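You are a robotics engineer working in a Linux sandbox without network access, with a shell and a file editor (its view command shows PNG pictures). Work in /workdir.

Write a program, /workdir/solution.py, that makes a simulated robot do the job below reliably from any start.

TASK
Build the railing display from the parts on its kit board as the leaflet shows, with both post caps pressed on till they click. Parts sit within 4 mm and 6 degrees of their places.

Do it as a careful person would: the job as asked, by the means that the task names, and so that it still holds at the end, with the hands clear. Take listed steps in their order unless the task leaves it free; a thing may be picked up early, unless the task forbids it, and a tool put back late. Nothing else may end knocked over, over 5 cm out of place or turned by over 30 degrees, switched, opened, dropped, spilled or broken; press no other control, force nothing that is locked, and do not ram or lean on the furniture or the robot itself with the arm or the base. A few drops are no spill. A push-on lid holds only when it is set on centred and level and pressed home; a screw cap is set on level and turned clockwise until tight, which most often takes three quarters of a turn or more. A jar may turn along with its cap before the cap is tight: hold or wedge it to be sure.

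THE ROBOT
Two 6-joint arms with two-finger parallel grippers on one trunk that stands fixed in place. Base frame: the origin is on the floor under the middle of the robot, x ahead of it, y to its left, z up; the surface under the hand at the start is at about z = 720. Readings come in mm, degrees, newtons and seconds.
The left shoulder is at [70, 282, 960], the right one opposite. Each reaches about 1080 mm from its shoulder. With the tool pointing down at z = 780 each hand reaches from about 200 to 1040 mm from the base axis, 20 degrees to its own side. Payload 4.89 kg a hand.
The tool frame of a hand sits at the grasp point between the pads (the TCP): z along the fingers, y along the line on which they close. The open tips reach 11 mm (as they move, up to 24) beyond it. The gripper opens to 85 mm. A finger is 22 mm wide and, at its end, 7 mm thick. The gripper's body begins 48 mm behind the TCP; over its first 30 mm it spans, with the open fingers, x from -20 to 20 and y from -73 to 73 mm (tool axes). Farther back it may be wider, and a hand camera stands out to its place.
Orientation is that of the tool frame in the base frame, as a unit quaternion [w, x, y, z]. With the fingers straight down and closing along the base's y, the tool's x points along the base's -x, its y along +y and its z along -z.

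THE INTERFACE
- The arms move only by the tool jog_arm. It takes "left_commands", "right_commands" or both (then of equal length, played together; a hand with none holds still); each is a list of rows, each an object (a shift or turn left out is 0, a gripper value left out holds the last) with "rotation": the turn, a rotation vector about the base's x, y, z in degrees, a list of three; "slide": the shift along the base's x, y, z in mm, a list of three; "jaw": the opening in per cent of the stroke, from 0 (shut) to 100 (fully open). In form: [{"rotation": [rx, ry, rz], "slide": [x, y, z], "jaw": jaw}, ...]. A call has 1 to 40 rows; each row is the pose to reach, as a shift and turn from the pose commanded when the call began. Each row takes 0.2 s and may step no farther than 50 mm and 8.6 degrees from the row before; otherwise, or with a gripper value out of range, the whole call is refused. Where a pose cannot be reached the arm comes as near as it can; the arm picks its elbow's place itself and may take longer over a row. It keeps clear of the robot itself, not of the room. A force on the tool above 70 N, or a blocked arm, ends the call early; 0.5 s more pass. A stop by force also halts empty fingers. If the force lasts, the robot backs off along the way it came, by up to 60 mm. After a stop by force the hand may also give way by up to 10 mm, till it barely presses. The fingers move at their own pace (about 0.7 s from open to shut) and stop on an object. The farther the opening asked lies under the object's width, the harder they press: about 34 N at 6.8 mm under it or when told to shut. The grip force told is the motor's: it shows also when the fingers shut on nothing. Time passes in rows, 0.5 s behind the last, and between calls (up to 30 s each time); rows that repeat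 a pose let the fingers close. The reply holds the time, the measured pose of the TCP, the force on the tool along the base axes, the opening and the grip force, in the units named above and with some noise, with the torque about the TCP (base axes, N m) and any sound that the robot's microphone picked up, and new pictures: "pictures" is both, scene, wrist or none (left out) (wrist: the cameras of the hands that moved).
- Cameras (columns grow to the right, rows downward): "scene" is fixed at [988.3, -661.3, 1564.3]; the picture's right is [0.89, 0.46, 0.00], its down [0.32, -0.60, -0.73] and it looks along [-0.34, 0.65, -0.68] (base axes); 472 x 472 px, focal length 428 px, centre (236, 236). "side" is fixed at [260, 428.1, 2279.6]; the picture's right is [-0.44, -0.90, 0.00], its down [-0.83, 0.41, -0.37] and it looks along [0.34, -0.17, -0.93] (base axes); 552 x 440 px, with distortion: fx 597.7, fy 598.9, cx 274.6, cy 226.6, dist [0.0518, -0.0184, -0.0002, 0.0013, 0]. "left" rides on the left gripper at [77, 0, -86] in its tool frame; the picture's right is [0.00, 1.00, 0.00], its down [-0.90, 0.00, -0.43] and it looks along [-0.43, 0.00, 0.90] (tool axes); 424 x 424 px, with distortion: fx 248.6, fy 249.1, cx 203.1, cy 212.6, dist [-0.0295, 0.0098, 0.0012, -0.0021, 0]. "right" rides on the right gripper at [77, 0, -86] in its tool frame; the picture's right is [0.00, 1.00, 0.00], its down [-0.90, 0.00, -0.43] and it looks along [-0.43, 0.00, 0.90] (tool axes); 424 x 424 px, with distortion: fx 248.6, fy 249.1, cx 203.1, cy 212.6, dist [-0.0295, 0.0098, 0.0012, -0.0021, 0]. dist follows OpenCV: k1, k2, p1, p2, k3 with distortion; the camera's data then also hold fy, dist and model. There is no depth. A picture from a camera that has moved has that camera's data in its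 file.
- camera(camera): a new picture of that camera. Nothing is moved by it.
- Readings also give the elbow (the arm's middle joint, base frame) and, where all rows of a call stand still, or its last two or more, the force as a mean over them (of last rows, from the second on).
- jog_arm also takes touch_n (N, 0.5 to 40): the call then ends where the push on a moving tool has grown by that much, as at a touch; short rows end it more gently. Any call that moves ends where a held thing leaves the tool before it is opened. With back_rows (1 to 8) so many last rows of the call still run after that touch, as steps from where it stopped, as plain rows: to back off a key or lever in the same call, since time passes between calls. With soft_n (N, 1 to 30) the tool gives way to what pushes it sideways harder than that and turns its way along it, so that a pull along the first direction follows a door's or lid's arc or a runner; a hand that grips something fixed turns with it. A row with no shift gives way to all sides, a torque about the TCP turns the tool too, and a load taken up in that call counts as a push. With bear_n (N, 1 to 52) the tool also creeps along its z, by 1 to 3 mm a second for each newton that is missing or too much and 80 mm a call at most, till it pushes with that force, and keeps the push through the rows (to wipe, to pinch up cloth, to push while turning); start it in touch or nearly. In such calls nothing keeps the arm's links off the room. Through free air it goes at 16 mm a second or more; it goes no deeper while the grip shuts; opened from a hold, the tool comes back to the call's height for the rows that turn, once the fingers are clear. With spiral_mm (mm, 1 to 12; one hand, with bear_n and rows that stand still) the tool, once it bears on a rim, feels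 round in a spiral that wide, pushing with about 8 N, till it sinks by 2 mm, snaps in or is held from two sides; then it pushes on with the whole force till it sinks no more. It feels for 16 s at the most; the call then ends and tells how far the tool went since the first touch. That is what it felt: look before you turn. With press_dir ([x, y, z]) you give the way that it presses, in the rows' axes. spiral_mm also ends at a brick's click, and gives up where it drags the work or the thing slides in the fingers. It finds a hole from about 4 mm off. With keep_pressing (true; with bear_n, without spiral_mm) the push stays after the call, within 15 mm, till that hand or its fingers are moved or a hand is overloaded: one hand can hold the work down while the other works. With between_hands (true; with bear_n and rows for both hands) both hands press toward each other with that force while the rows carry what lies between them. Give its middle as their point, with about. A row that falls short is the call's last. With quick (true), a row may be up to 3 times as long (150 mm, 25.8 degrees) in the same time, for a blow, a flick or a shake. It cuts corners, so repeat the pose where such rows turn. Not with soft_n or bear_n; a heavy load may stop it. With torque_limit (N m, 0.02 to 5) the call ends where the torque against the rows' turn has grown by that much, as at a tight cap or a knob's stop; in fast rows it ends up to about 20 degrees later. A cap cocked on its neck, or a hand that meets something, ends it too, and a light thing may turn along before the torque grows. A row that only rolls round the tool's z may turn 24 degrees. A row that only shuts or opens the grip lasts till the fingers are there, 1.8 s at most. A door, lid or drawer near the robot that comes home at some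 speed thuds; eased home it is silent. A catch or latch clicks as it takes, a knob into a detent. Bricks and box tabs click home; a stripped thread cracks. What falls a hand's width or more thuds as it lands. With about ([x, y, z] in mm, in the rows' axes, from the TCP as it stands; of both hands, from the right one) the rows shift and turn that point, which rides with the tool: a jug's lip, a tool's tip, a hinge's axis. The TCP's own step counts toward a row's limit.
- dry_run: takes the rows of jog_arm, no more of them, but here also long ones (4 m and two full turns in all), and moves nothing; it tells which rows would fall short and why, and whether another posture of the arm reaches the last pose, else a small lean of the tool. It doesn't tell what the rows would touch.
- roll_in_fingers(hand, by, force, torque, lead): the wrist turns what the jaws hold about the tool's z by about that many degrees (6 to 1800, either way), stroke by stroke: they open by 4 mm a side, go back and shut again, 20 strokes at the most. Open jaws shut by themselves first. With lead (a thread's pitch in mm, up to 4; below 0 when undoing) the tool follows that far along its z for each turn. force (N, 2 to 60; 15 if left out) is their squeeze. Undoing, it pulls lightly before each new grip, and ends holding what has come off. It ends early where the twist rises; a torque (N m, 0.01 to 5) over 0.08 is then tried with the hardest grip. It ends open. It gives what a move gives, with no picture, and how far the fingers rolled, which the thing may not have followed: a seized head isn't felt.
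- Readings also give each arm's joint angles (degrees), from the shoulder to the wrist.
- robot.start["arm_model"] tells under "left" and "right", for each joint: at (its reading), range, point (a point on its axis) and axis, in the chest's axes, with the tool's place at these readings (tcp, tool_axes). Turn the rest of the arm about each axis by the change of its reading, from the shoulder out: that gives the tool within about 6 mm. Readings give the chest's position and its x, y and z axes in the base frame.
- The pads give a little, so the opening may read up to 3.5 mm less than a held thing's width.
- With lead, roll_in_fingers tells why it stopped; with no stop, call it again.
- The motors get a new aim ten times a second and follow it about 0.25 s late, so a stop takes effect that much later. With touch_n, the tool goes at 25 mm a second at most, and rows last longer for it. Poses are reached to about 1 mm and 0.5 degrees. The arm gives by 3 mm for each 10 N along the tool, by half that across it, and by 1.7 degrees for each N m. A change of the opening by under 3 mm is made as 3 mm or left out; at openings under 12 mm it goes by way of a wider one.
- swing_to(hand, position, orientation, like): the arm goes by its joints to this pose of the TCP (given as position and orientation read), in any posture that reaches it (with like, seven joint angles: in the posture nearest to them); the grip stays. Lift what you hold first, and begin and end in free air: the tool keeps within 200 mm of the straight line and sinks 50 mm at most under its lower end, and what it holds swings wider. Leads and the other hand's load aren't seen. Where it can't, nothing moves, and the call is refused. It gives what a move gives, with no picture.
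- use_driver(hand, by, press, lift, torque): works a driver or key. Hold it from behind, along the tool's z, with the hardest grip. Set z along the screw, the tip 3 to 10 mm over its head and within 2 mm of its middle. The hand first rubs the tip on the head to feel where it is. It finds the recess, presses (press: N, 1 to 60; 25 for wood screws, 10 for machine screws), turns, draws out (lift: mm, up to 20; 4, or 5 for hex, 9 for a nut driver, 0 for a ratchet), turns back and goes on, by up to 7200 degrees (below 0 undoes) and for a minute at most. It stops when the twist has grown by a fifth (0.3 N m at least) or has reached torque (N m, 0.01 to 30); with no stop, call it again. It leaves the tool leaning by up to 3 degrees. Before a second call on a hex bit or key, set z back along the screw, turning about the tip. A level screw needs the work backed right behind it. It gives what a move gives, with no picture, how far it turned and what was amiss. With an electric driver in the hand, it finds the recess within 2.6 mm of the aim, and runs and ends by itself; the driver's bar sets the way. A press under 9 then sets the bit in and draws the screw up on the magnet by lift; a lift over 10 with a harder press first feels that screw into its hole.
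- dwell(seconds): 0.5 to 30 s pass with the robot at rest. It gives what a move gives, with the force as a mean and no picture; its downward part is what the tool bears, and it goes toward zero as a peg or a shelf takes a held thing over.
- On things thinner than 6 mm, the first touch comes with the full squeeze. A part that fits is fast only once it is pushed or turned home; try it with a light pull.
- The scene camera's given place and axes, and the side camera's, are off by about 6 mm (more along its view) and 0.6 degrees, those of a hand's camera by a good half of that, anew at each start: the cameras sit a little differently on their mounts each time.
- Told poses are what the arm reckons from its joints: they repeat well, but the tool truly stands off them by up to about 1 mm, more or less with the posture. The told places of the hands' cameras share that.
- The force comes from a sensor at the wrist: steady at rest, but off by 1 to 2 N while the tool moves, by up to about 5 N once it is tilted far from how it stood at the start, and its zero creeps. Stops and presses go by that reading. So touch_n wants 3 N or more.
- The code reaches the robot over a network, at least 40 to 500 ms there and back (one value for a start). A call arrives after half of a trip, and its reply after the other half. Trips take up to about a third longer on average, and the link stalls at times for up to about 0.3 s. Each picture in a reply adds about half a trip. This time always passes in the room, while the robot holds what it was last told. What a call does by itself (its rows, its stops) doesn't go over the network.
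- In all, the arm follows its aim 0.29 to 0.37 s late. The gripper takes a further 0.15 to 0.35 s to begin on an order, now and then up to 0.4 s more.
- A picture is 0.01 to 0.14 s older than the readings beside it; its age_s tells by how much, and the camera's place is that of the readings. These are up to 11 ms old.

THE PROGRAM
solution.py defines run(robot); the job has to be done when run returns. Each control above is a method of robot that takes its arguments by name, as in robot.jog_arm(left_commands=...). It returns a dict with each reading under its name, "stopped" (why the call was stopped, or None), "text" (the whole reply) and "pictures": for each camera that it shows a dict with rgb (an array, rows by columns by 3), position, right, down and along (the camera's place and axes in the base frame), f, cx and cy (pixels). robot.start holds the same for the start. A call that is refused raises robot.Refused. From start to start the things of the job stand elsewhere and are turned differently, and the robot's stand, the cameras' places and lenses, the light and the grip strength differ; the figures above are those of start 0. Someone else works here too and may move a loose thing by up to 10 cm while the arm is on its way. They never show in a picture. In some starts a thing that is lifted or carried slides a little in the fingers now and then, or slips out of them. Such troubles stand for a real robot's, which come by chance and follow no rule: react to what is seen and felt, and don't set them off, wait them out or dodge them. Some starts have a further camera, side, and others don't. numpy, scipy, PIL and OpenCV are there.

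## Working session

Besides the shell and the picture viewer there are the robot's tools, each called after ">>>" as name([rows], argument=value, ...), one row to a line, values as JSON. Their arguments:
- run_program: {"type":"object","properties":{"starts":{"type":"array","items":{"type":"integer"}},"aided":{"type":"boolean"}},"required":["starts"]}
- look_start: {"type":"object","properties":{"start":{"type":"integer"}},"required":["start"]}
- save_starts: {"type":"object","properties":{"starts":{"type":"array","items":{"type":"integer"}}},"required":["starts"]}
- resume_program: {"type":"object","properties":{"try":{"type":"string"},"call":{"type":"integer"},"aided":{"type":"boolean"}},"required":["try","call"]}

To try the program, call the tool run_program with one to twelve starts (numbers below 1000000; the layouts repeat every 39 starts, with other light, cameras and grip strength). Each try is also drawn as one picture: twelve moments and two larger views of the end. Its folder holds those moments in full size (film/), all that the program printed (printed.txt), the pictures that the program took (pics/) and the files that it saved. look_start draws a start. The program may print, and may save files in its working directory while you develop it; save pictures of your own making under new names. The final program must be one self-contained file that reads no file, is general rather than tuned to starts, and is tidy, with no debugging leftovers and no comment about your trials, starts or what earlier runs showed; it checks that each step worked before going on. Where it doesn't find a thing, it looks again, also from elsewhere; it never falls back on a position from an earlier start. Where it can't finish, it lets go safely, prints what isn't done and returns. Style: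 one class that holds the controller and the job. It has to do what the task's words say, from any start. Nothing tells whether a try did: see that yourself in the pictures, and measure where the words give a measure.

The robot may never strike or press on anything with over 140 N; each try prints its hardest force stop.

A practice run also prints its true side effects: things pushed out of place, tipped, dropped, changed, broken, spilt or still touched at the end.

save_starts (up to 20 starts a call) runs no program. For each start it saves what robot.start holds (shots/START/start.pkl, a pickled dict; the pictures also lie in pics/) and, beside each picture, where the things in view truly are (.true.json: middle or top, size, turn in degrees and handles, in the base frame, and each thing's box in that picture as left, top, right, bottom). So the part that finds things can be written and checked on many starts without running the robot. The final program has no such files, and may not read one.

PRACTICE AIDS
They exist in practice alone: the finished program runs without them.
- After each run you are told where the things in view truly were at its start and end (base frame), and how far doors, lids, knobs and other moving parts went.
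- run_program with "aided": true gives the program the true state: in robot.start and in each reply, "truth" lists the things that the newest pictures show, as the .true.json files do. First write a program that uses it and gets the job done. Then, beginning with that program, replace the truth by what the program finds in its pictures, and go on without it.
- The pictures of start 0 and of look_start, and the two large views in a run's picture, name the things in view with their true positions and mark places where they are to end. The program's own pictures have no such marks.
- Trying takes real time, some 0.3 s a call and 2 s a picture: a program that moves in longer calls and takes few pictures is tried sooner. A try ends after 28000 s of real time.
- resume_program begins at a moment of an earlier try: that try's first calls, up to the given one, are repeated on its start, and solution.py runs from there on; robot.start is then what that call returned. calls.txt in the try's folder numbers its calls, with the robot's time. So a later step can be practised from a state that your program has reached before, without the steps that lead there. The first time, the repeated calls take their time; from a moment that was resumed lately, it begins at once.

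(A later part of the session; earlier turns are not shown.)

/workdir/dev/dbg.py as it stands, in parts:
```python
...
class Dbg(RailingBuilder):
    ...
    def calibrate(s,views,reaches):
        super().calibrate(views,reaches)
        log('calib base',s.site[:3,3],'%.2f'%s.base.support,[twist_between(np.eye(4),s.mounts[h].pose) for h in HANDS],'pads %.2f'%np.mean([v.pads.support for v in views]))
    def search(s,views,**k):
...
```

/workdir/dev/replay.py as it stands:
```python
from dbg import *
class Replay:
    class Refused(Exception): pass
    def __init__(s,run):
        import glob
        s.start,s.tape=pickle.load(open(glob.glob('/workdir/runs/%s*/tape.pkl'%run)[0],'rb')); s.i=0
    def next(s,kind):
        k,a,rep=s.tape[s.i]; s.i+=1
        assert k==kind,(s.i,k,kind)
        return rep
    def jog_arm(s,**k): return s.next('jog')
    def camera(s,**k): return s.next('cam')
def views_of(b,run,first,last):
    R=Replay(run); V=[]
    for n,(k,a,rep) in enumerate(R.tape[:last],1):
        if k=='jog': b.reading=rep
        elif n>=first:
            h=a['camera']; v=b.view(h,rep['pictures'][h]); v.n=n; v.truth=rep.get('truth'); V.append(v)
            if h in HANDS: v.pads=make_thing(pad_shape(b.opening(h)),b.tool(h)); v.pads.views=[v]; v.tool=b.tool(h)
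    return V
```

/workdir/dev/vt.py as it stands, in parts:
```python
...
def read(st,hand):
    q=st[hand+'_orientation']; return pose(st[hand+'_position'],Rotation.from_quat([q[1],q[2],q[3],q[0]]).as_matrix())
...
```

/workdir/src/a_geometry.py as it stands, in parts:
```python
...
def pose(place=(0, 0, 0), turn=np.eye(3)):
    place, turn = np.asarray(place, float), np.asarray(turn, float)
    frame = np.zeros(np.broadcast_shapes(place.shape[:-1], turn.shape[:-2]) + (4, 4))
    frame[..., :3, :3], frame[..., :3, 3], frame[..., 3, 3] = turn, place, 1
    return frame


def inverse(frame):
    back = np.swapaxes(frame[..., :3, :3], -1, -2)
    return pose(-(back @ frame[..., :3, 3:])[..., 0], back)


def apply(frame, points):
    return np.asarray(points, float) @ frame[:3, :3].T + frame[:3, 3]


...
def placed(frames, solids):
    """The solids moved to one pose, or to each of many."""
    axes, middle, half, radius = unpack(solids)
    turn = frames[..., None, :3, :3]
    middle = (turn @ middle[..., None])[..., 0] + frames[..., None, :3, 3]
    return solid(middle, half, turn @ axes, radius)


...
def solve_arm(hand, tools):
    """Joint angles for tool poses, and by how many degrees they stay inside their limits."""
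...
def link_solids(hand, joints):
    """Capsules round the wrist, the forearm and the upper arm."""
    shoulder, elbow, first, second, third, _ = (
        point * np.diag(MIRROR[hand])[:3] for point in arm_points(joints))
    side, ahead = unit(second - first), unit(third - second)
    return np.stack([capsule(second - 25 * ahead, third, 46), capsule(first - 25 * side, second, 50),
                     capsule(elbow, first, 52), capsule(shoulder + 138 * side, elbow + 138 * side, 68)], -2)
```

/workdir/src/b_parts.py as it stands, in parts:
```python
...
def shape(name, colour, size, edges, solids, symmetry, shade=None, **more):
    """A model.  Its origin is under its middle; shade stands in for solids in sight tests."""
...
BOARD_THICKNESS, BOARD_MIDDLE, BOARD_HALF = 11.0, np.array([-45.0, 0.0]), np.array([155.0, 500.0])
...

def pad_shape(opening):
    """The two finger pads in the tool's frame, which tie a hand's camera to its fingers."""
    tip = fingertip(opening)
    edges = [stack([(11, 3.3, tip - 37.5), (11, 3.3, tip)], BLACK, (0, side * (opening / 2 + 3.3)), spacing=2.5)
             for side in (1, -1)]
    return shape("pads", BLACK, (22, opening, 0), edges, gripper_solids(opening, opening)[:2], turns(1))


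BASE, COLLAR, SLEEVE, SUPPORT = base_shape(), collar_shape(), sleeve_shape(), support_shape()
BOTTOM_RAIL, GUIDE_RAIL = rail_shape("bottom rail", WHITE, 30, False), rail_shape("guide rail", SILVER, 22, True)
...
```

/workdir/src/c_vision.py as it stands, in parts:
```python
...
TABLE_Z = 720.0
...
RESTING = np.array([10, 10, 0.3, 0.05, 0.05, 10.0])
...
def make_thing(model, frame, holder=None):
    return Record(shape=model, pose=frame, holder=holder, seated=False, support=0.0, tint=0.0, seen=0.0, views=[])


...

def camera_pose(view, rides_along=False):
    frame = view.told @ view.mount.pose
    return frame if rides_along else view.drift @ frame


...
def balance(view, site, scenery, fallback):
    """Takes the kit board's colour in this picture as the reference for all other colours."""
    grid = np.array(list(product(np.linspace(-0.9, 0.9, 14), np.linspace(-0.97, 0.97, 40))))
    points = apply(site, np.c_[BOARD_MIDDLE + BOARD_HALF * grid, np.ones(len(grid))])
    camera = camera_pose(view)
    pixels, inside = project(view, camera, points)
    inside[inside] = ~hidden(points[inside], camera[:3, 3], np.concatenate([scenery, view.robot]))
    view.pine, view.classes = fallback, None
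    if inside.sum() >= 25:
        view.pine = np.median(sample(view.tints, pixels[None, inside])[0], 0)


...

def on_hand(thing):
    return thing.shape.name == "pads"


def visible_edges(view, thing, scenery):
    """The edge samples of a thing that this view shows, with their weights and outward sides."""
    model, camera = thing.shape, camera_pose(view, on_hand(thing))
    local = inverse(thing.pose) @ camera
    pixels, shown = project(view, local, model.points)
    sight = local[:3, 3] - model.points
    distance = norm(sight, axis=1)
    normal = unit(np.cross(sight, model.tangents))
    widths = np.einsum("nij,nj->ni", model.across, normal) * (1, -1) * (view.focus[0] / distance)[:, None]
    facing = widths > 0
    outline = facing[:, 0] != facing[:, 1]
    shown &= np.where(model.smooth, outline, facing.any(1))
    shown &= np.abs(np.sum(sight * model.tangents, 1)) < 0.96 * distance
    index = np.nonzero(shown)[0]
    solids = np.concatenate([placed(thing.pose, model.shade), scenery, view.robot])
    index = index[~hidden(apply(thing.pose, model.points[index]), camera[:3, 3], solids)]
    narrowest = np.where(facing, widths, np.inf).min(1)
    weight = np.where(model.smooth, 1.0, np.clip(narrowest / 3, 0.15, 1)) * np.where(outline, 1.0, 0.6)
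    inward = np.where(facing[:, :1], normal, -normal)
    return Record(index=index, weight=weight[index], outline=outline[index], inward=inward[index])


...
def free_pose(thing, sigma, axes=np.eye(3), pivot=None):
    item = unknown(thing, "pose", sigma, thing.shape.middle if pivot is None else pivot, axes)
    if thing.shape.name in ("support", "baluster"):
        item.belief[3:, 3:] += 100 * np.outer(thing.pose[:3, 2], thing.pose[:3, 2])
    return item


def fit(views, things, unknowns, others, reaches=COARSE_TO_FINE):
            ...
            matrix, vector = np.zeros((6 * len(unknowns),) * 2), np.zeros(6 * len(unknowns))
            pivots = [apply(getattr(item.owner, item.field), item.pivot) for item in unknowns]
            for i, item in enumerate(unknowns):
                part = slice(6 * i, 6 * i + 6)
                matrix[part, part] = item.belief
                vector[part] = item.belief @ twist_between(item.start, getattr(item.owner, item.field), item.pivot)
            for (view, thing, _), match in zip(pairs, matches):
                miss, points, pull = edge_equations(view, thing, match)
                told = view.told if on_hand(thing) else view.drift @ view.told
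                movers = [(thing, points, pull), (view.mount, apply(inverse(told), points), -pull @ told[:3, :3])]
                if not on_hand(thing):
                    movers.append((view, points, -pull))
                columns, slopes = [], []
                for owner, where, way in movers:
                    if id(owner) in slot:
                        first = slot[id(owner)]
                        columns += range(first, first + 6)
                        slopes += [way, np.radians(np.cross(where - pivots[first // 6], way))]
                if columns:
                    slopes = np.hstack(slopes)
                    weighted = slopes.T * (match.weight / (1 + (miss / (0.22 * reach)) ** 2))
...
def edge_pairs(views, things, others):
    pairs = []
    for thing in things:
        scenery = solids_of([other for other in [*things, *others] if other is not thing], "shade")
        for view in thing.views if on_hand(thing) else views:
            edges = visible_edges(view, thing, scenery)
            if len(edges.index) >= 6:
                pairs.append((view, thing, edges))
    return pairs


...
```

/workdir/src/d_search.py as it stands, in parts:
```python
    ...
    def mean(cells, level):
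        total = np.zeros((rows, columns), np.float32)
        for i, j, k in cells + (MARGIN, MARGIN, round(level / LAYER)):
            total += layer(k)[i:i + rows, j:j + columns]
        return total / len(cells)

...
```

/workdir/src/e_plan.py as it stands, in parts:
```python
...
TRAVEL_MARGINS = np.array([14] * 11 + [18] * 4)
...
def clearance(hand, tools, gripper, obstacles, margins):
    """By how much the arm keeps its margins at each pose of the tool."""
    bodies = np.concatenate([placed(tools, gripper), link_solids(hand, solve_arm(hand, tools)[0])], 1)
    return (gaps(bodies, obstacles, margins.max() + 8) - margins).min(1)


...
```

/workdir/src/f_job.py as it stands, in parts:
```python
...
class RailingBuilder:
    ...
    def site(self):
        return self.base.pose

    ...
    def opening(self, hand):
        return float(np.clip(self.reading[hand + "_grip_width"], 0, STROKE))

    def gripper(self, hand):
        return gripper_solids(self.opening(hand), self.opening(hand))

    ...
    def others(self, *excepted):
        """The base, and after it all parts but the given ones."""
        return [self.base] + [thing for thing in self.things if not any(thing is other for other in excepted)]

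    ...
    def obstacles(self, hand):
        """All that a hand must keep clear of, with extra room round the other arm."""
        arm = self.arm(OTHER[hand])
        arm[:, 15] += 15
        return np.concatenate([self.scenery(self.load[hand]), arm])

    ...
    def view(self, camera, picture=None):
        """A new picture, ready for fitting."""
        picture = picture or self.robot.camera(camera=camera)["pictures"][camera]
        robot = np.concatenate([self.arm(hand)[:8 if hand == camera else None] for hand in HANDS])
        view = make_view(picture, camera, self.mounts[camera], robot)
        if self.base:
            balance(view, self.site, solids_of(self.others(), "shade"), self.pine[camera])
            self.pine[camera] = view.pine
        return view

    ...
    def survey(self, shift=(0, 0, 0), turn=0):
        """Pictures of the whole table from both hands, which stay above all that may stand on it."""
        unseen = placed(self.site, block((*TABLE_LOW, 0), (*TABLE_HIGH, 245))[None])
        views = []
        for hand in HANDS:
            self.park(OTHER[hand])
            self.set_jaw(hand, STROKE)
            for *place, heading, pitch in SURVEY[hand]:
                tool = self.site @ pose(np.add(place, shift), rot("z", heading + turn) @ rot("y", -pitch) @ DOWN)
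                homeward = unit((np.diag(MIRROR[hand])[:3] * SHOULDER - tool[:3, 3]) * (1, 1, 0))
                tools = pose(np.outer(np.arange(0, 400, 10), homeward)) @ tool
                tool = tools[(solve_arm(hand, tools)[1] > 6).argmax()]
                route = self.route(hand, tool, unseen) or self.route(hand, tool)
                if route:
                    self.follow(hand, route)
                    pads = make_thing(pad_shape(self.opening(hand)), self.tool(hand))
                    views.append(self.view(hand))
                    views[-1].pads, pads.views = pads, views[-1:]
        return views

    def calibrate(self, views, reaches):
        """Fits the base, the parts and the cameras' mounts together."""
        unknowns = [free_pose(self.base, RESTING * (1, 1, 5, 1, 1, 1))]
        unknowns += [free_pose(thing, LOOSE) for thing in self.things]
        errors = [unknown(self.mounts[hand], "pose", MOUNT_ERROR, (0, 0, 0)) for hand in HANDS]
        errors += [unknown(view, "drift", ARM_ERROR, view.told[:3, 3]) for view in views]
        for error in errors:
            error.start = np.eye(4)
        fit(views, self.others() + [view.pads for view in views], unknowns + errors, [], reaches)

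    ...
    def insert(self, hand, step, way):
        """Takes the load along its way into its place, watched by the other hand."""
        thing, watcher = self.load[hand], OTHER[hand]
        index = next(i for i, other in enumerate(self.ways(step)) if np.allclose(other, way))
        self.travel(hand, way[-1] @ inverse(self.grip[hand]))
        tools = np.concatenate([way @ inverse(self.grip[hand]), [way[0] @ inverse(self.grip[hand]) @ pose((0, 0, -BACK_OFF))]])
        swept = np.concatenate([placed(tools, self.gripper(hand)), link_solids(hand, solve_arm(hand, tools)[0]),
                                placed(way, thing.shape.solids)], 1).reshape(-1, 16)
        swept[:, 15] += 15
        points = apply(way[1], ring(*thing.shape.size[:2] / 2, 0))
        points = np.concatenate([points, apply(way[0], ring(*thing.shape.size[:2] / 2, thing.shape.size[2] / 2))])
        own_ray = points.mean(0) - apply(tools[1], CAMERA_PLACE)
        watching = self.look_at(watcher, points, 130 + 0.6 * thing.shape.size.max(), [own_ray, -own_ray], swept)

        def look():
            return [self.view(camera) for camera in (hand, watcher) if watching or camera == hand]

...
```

View /workdir/start0/pics/000_scene.png

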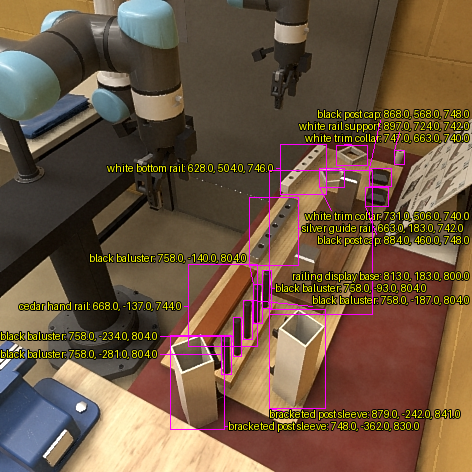

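```bash
cd /workdir && python - <<'E'
import re
def sub(f,a,b,n=1):
    t=open(f).read(); assert t.count(a)>=1,(f,a); open(f,'w').write(t.replace(a,b))
t=open('src/b_parts.py').read()
i=t.index('def pad_shape'); j=t.index('BASE, COLLAR, SLEEVE, SUPPORT =')
open('src/b_parts.py','w').write(t[:i]+t[j:])
f='src/c_vision.py'
sub(f,'''def on_hand(thing):
    return thing.shape.name == "pads"


''','')
sub(f,'camera_pose(view, on_hand(thing))','camera_pose(view)')
sub(f,'''def camera_pose(view, rides_along=False):
    frame = view.told @ view.mount.pose
    return frame if rides_along else view.drift @ frame
''','''def camera_pose(view):
    return view.drift @ view.told @ view.mount.pose
''')
sub(f,'''                told = view.told if on_hand(thing) else view.drift @ view.told
                movers = [(thing, points, pull), (view.mount, apply(inverse(told), points), -pull @ told[:3, :3])]
                if not on_hand(thing):
                    movers.append((view, points, -pull))
''','''                told = view.drift @ view.told
                movers = [(thing, points, pull), (view, points, -pull),
                          (view.mount, apply(inverse(told), points), -pull @ told[:3, :3])]
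''')
sub(f,'for view in thing.views if on_hand(thing) else views:','for view in views:')
sub(f,', seen=0.0, views=[])',', seen=0.0)')
f='src/f_job.py'
sub(f,'''                    pads = make_thing(pad_shape(self.opening(hand)), self.tool(hand))
                    views.append(self.view(hand))
                    views[-1].pads, pads.views = pads, views[-1:]
''','''                    views.append(self.view(hand))
''')
sub(f,'self.others() + [view.pads for view in views]','self.others()')
sub(f,'''        unknowns = [free_pose(self.base, RESTING * (1, 1, 5, 1, 1, 1))]
''','''        unknowns = [free_pose(self.base, RESTING)]
        unknowns[0].start = pose((0, 0, TABLE_Z + BOARD_THICKNESS - self.site[2, 3])) @ self.site
''')
sub(f,'''                tool = tools[(solve_arm(hand, tools)[1] > 6).argmax()]
''','''                free = clearance(hand, tools, self.gripper(hand), self.obstacles(hand), TRAVEL_MARGINS + 15) > 0
                tool = tools[(free & (solve_arm(hand, tools)[1] > 6)).argmax()]
''')
sub(f,'''        swept = np.concatenate([placed(tools, self.gripper(hand)), link_solids(hand, solve_arm(hand, tools)[0]),
                                placed(way, thing.shape.solids)], 1).reshape(-1, 16)
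''','''        swept = np.concatenate([solids.reshape(-1, 16) for solids in (
            placed(tools, self.gripper(hand)), link_solids(hand, solve_arm(hand, tools)[0]), placed(way, thing.shape.solids))])
''')
sub('dev/dbg.py',""",'pads %.2f'%np.mean([v.pads.support for v in views]))""",")")
sub('dev/replay.py',"v.pads=make_thing(pad_shape(b.opening(h)),b.tool(h)); v.pads.views=[v]; ","")
E
head -20 runs/007_start0/log.txt | cut -c1-250; grep -n "leant" -r runs/007_start0/*.txt | cut -c1-250
```

```text
   #1 t4 r n11  p[ 480.2 -399.8 1149.8] f[ 0.3  0.2 -0.1] w85.2  
   #2 t5 l n1  jaw85 p[ 608.9  327.2 1061.4] f[-0.1  0.2 -0.1] w85.2  
   #3 t8 l n11  p[ 721.6   87.7 1070.3] f[ 0.5 -0.5 -1. ] w85.2  
   #5 t11 l n10  p[ 669.1  318.3 1071. ] f[ 0.  -0.7  0.3] w85.2  
   #7 t14 l n11  p[ 740.3  358.4 1059.9] f[-0.4 -0.7 -0.9] w85.2  
   #9 t18 l n10  p[ 798.7  578.8 1060.8] f[ 0.7 -1.2 -0.6] w85.2  
   #11 t22 l n16  p[ 678.   668.2 1060.6] f[ 0.  -0.5  0. ] w85.2  
   #13 t26 l n16  p[ 757.7  697.2 1051.2] f[-0.3 -0.7  0.1] w85.2  the left forearm leant on something, up to 19 N
   #15 t31 l n16  p[ 519.9  451.2 1098.8] f[-0.1  0.1  0.2] w85.2  the left forearm leant on something, up to 14 N
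   #16 t32 r n1  jaw85 p[ 480.3 -399.7 1149.9] f[ 0.  -0.3  0.2] w85.2  
   #17 t35 r n10  p[ 673.4 -292.3 1111.1] f[-0.4 -0.6  0. ] w85.2  
   #19 t39 r n16  p[ 722.9 -211.5 1109.8] f[-0.4 -0.2  0.3] w85.2  
   #21 t47 r n33  p[ 754.6 -341.1 1110.8] f[0.2 0.4 0.3] w85.2  
   #23 t51 r n16  p[ 822.7 -231.3 1091.1] f[0.7 0.9 0.1] w85.2  
   #25 t54 r n10  p[ 682.7  -42.5 1080.6] f[ 1.1  0.1 -0.6] w85.2  
   #27 t57 r n8  p[ 771.9   18.3 1079.9] f[ 0.8  1.8 -0.3] w85.2  
calib base [812.7 182.7 729.2] 0.74 [array([-0.1,  3.5, -1. ,  0.2,  0.4,  0. ]), array([ 1.2, -0. ,  2.1,  0.4,  0. ,  0.1])] pads 0.51
  found baluster at [ -55.4 -464.7   72.8] sup 0.79 tint 0.71 seen 213 vs truth [-0.1 -1.  -1.3] yaw 0.1/-90 tilt 0.4/0
  found baluster at [ -55.1 -417.4   72.8] sup 0.85 tint 0.71 seen 197 vs truth [ 0.2 -0.7 -1.4] yaw 0.1/-90 tilt 0.6/0
  found baluster at [ -55.3 -370.4   72.8] sup 0.83 tint 0.78 seen 164 vs truth [-0.1 -0.7 -1.4] yaw 0.1/-90 tilt 0.5/0
runs/007_start0/log.txt:8:   #13 t26 l n16  p[ 757.7  697.2 1051.2] f[-0.3 -0.7  0.1] w85.2  the left forearm leant on something, up to 19 N
runs/007_start0/log.txt:9:   #15 t31 l n16  p[ 519.9  451.2 1098.8] f[-0.1  0.1  0.2] w85.2  the left forearm leant on something, up to 14 N
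```

>>> run_program(starts=[0], aided=true)

```text
start 0: the program ran to its end; ended at 226 s after 90 calls; force stops 0; side effects: none; picture: runs/008_start0/film.png
truly, at the start (base frame, mm): white trim collar middle [731.0, 506.0, 740.0], turned 125.0 degrees; bracketed post sleeve middle [879.0, -242.0, 841.0], turned 166.0 degrees; white trim collar middle [747.0, 663.0, 740.0], turned -27.0 degrees; bracketed post sleeve middle [748.0, -362.0, 830.0], turned 52.0 degrees; white rail support middle [897.0, 724.0, 742.0], turned 157.0 degrees; white bottom rail middle [628.0, 504.0, 746.0], turned -96.0 degrees; silver guide rail middle [663.0, 183.0, 742.0], turned -90.0 degrees; black baluster middle [758.0, -93.0, 804.0], turned -90.0 degrees; black baluster middle [758.0, -140.0, 804.0], turned -90.0 degrees; black baluster middle [758.0, -187.0, 804.0], turned -90.0 degrees; black baluster middle [758.0, -234.0, 804.0], turned -90.0 degrees; black baluster middle [758.0, -281.0, 804.0], turned -90.0 degrees; cedar hand rail middle [668.0, -137.0, 744.0], turned -90.0 degrees; black post cap middle [884.0, 460.0, 748.0], turned -85.0 degrees; black post cap middle [868.0, 568.0, 748.0], turned -85.0 degrees; railing display base middle [813.0, 183.0, 800.0], turned -90.0 degrees
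truly, at the end (base frame, mm): white trim collar middle [813.0, 353.0, 768.0], turned 180.0 degrees; bracketed post sleeve middle [814.0, 343.0, 869.0], turned -90.0 degrees; white trim collar middle [814.0, 13.0, 768.0], turned -90.0 degrees; bracketed post sleeve middle [748.0, -362.0, 830.0], turned 52.0 degrees; white rail support middle [897.0, 724.0, 742.0], turned 157.0 degrees; white bottom rail middle [628.0, 504.0, 746.0], turned -96.0 degrees; silver guide rail middle [663.0, 183.0, 742.0], turned -90.0 degrees; black baluster middle [758.0, -93.0, 804.0], turned -90.0 degrees; black baluster middle [758.0, -140.0, 804.0], turned -90.0 degrees; black baluster middle [758.0, -187.0, 804.0], turned -90.0 degrees; black baluster middle [758.0, -234.0, 804.0], turned -90.0 degrees; black baluster middle [758.0, -281.0, 804.0], turned -90.0 degrees; cedar hand rail middle [668.0, -137.0, 744.0], turned -90.0 degrees; black post cap middle [884.0, 460.0, 748.0], turned -85.0 degrees; black post cap middle [868.0, 568.0, 748.0], turned -85.0 degrees; railing display base middle [813.0, 183.0, 800.0], turned -90.0 degrees
truly, parts that move: vice jaw slides from 0 (shut) to 80 (open) mm: -0 at the start, -0 to -0 on the way, -0 at the end
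sleeve: there is no clear way for the right hand
sleeve: there is no clear way for the right hand
sleeve: there is no clear way for the right hand
sleeve: there is no clear way for the right hand
sleeve: there is no clear way for the right hand
sleeve: there is no clear way for the right hand
sleeve: there is no clear way for the right hand
sleeve: there is no clear way for the right hand
in go
    try: (fn or Dbg.build)(b)
         ~~~~~~~~~~~~~~~~~^^^
  File "/workdir/src/f_job.py", line 456, in build
    self.complete(step)
    ~~~~~~~~~~~~~^^^^^^
  File "/workdir/dev/dbg.py", line 62, in complete
    log('=== STEP',step.shape.name,step.goal[:3,3],'call',s.robot.n,'real %.0f cpu %.0f'%(time.time()-s.t0,time.process_time()-s.c0)); super().complete(step)
                                                                                                                                       ~~~~~~~~~~~~~~~~^^^^^^
  File "/workdir/src/f_job.py", line 451, in complete
    raise RuntimeError(f"the {step.shape.name} could not be put in")
RuntimeError: the sleeve could not be put in
```

```bash
cd /workdir && sed -n '/calib base/,$p' runs/008_start0/log.txt | cut -c1-220 | grep -v "found" | head -100; ls runs/008_start0
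```

```text
calib base [812.  183.1 730.9] 0.75 [array([ 0.5,  3.7, -4. ,  0.2,  0.4,  0.1]), array([ 1.4, -1.1,  1.2,  0.2,  0.1,  0.1])]
  missing [] cpu 20
calib base [812.7 182.2 731. ] 0.78 [array([ 0.2,  3.8, -3.1,  0.1,  0.4,  0.1]), array([ 0.7, -0.5,  1.2,  0.3,  0.1,  0.1])]
=== STEP collar [  0. 170.  28.] call 28 real 41 cpu 21
PICK left collar at [-82.1 323.2   7.7] sup 0.89 tint 0.90 seen 366 vs truth [-0.6 -0.6 -1.4] yaw 35.3/125 tilt 0.3/0 grasp [30.1  0.  22.4] z [-0.4 -0.3 -0.9] x [-0.7 -0.5  0.5]
   #29 t82 r n23  p[ 480.4 -399.4 1150.1] f[0.6 0.1 0.2] w85.2  
   #30 t83 l n1  jaw85 p[ 520.2  449.9 1100.1] f[0.6 0.2 0.2] w85.2  
   #31 t88 l n18  p[783.5 542.4 812.7] f[ 1.5 -1.1  1.2] w85.2  
 review []  []
   #33 t89 l n1  p[776.5 538.2 801.1] f[ 1.9 -0.7  1.7] w85.2  
   #34 t92 l n12 {'touch_n': 6} p[754.6 523.3 752.3] f[ 1.2 -0.8  1.2] w85.2  
   #35 t94 l n1  jaw64 p[754.7 523.4 752.5] f[ 1.5 -0.8  1.7] w74.0  
   #36 t96 l n5  p[754.6 522.7 796.9] f[ 0.2 -0.6  0.7] w74.0  
 measure #37 collar at [-83.4 322.8  51.8] sup 0.60 tint 0.77 seen 115 vs truth [-0.9 -0.  -1.3] yaw 35.7/126 tilt 0.8/0 drift [array([-0.1, -0.1,  0. ])]
 grip change [ 0.4  0.3  1.3  0.1  1.4 -0.4]
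   #38 t101 l n17  p[812.9 383.6 902.5] f[ 0.6 -0.5  0.6] w74.0  
   #39 t109 r n36  p[744.8 284.2 941.9] f[ 1.7  1.5 -0.4] w85.2  
 measure #42 collar at [  0.1 170.9 157.9] sup 0.60 tint 0.91 seen 207 vs truth [-0.3 -0.9 -0.2] yaw 0.3/-180 tilt 0.2/1 drift [array([ 0.7, -0.5,  0.3]), array([-0.3, -0.1, -0.3])]
 grip change [ 0.  -0.  -0.9 -0.2 -0.1 -0.1]
   #43 t111 l n1  p[813.7 382.9 901.4] f[ 1.4 -0.7  0.7] w74.0  
   #44 t118 l n31 {'touch_n': 5.0} p[812.9 382.9 781.2] f[ 1.5 -0.7  2.9] w74.0 stopped in row 31 (left hand): the force on the tool changed by as much as was asked; the commanded pose now lies on the row's line, as far 
   #45 t120 l n1  jaw85 p[812.8 382.8 781.1] f[ 0.6 -1.   0.6] w85.2  
   #46 t122 l n6  p[812.5 415.6 842.5] f[ 1.1 -1.1  0.1] w85.2  
 measure #48 collar at [ -0.7 169.8  37.3] sup 0.79 tint 0.85 seen 94 vs truth [-1.2 -0.9  0.2] yaw -0.3/-180 tilt 0.9/0 drift [array([ 0.5, -0.4,  0.1]), array([-0.2, -0.1, -0.3])]
=== STEP collar [   0. -170.   28.] call 48 real 66 cpu 22
PICK left collar at [-66.1 480.5   8.2] sup 0.87 tint 0.94 seen 413 vs truth [-0.7 -0.3 -1. ] yaw 63.5/-27 tilt 0.5/0 grasp [-30.1   0.   22.4] z [ 0.2  0.5 -0.9] x [-0.4 -0.8 -0.5]
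   #49 t130 r n36  p[ 479.4 -400.3 1149.4] f[0.5 0.3 0.3] w85.2  
   #50 t131 l n1  jaw85 p[812.6 415.4 842.4] f[ 1.6 -1.1  0.6] w85.2  
   #51 t135 l n15  p[717.  604.2 812.4] f[-0.2 -0.3 -1. ] w85.2  
 review []  []
   #53 t137 l n1  p[719.6 610.1 800.4] f[ 0.1  0.1 -0.7] w85.2  
   #54 t140 l n12 {'touch_n': 6} p[732.4 636.  753.1] f[-0.1  0.2 -0.4] w85.2  
   #55 t142 l n1  jaw64 p[732.5 635.8 753.3] f[ 0.  -0.3  0.4] w74.0  
   #56 t144 l n5  p[732.4 635.6 797.6] f[ 0.2 -0.5 -1.5] w74.0  
 measure #57 collar at [-66.4 482.5  53.1] sup 0.68 tint 0.81 seen 97 vs truth [-0.9  0.7 -0. ] yaw 63.4/-27 tilt 0.1/0 drift [array([0.1, 0.1, 0.1])]
 grip change [-1.5  0.9  1.3 -0.2  0.9 -0. ]
   #58 t151 l n33  p[780.4  11.3 901.8] f[ 0.2 -0.4 -1.7] w74.0  
   #59 t157 r n23  p[ 813.4 -151.8  982.8] f[ 0.6 -0.3 -0.5] w85.2  
 measure #62 collar at [  -1.7 -171.2  157.7] sup 0.72 tint 0.94 seen 168 vs truth [-0.9 -0.9 -0.3] yaw 0.3/-90 tilt 0.4/0 drift [array([ 0.5, -0.4,  0.2]), array([-0.1,  0.1,  0.4])]
 grip change [ 1.  -1.3 -1.3  0.1 -0.2 -0. ]
   #63 t159 l n1  p[782.   12.6 900.8] f[ 0.7 -0.5 -0.6] w74.0  
   #64 t166 l n31 {'touch_n': 5.0} p[782.9  12.9 781. ] f[0.3 0.  3.9] w74.0  
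   #65 t168 l n1  jaw85 p[782.9  12.9 781.1] f[ 0.7 -0.5 -0.4] w84.8  
   #66 t170 l n6  p[746.3  13.1 838.4] f[ 0.5 -0.7 -0.7] w84.8  
 measure #68 collar at [   1.2 -170.    37.4] sup 0.81 tint 0.87 seen 150 vs truth [-0.1 -0.8  0.4] yaw -0.2/-90 tilt 0.6/0 drift [array([ 0.7, -0.5,  0.5]), array([-0.2,  0.1,  0.4])]
=== STEP sleeve [  0. 170.  28.] call 68 real 87 cpu 22
PICK left sleeve at [  74.9 -427.4  110.3] sup 0.84 tint 0.81 seen 1046 vs truth [ 0.1 -0.9  0.4] yaw 165.6/166 tilt 0.1/0 grasp [  9.7   0.  205.6] z [ 0.8 -0.2 -0.5] x [-0.5  0.1 -0.9]
   #69 t176 r n23  p[ 480.4 -400.1 1149.5] f[0.5 0.1 0.2] w85.2  
   #70 t178 l n1  jaw68 p[746.5  13.2 838.6] f[ 0.6 -0.8 -0.7] w68.0  
   #71 t181 l n13  p[ 819.4 -227.4  971.6] f[ 0.9 -0.1 -1.9] w68.0  
 review [('sle', array([-1.4,  0.7, -0.3, -0. , -0.1,  0. ]))]  []
   #73 t183 l n1  p[ 830.6 -229.9  963.7] f[ 1.6 -0.4 -0.4] w68.0  
   #74 t186 l n11 {'touch_n': 6} p[ 876.2 -241.3  937.2] f[ 1.8 -0.4 -0.5] w68.0  
   #75 t187 l n1  jaw46 p[ 876.7 -242.1  937. ] f[ 1.5  0.1 -0.4] w56.0  
   #76 t189 l n5  p[ 876.7 -241.1  981. ] f[ 1.7 -0.8 -3.7] w56.0  
 measure #77 sleeve at [  73.2 -425.8  154. ] sup 0.79 tint 0.75 seen 82 vs truth [-1.6 -0.3  0.2] yaw 165.6/166 tilt 0.6/0 drift [array([ 0.,  0., -0.])]
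 grip change [-0.2 -0.1  1.   0.   0.9  0.2]
   #78 t198 l n40  p[ 701.9  348.8 1255.5] f[ 0.1  0.3 -2.5] w56.0  
   #79 t201 l n8  p[ 813.   341.8 1082.3] f[ 0.  -0.3 -2.6] w56.0  
   #80 t210 r n40  p[618.8 263.6 921.3] f[ 1.   5.1 -0.6] w85.2  
   #81 t212 r n8  p[648.3 353.2 904.7] f[ 0.1  5.7 -0.3] w85.2  
 measure #84 sleeve at [ -1.5 171.3 255.4] sup 0.76 tint 0.77 seen 133 vs truth [-0.9 -0.4  0.3] yaw -89.8/-90 tilt 0.4/0 drift [array([-0. ,  0.3,  0. ]), array([ 0. , -0.5, -0.4])]
 grip change [ 0.1  1.6  0.5 -0.  -0.4  0.1]
   #85 t214 l n1  p[ 814.4  341.6 1082.9] f[ 0.   0.3 -3.3] w56.0  
   #86 t221 l n31 {'touch_n': 9.0} p[813.7 341.  965. ] f[-0.1  0.4  2. ] w56.0  
   #87 t223 l n1  jaw68 p[813.6 341.  964.9] f[ 0.1 -0.1  0.2] w68.5  
   #88 t225 l n6  p[813.3 280.4 998.5] f[ 0.1  0.7 -1.3] w68.5  
 measure #90 sleeve at [  0.2 170.1 138.9] sup 0.81 tint 0.87 seen 191 vs truth [-1.2  0.3  0.8] yaw -90.2/-90 tilt 0.1/0 drift [array([0.4, 0.7, 0.6]), array([-0.1, -0.2, -0.3])]
=== STEP sleeve [   0. -170.   28.] call 90 real 116 cpu 23
PICK left sleeve at [ -70.2 -552.4   99.2] sup 0.87 tint 0.83 seen 632 vs truth [ 0.3 -1.   0.4] yaw 52.3/52 tilt 0.1/0 grasp [  0.    7.9 207.9] z [ 0.6 -0.4 -0.7] x [-0.6  0.4 -0.7]
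PICK left sleeve at [ -70.2 -552.4   99.2] sup 0.87 tint 0.83 seen 632 vs truth [ 0.3 -1.   0.4] yaw 52.3/52 tilt 0.1/0 grasp [  0.    7.9 207.9] z [ 0.6 -0.4 -0.7] x [-0.6  0.4 -0.7]
PICK left sleeve at [ -70.2 -552.4   99.2] sup 0.87 tint 0.83 seen 632 vs truth [ 0.3 -1.   0.4] yaw 52.3/52 tilt 0.1/0 grasp [  0.    7.9 207.9] z [ 0.6 -0.4 -0.7] x [-0.6  0.4 -0.7]
PICK left sleeve at [ -70.2 -552.4   99.2] sup 0.87 tint 0.83 seen 632 vs truth [ 0.3 -1.   0.4] yaw 52.3/52 tilt 0.1/0 grasp [  0.    7.9 207.9] z [ 0.6 -0.4 -0.7] x [-0.6  0.4 -0.7]
PICK left sleeve at [ -70.2 -552.4   99.2] sup 0.87 tint 0.83 seen 632 vs truth [ 0.3 -1.   0.4] yaw 52.3/52 tilt 0.1/0 grasp [  0.    7.9 207.9] z [ 0.6 -0.4 -0.7] x [-0.6  0.4 -0.7]
PICK left sleeve at [ -70.2 -552.4   99.2] sup 0.87 tint 0.83 seen 632 vs truth [ 0.3 -1.   0.4] yaw 52.3/52 tilt 0.1/0 grasp [  0.    7.9 207.9] z [ 0.6 -0.4 -0.7] x [-0.6  0.4 -0.7]
PICK left sleeve at [ -70.2 -552.4   99.2] sup 0.87 tint 0.83 seen 632 vs truth [ 0.3 -1.   0.4] yaw 52.3/52 tilt 0.1/0 grasp [  0.    7.9 207.9] z [ 0.6 -0.4 -0.7] x [-0.6  0.4 -0.7]
PICK left sleeve at [ -70.2 -552.4   99.2] sup 0.87 tint 0.83 seen 632 vs truth [ 0.3 -1.   0.4] yaw 52.3/52 tilt 0.1/0 grasp [  0.    7.9 207.9] z [ 0.6 -0.4 -0.7] x [-0.6  0.4 -0.7]
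Traceback (most recent call last):
  File "/workdir/dev/dbg.py", line 65, in go
    try: (fn or Dbg.build)(b)
         ~~~~~~~~~~~~~~~~~^^^
  File "/workdir/src/f_job.py", line 456, in build
    self.complete(step)
    ~~~~~~~~~~~~~^^^^^^
  File "/workdir/dev/dbg.py", line 62, in complete
    log('=== STEP',step.shape.name,step.goal[:3,3],'call',s.robot.n,'real %.0f cpu %.0f'%(time.time()-s.t0,time.process_time()-s.c0)); super().complete(step)
                                                                                                                                       ~~~~~~~~~~~~~~~~^^^^^^
  File "/workdir/src/f_job.py", line 451, in complete
    raise RuntimeError(f"the {step.shape.name} could not be put in")
RuntimeError: the sleeve could not be put in

END real 120 cpu 27
calls.txt
film
film.png
log.txt
o028_search.jpg
o037_collar.jpg
o042_collar.jpg
o048_collar.jpg
o057_collar.jpg
o062_collar.jpg
o068_collar.jpg
o077_sleeve.jpg
o084_sleeve.jpg
o090_sleeve.jpg
pics
printed.txt
solution.py
tape.pkl
```

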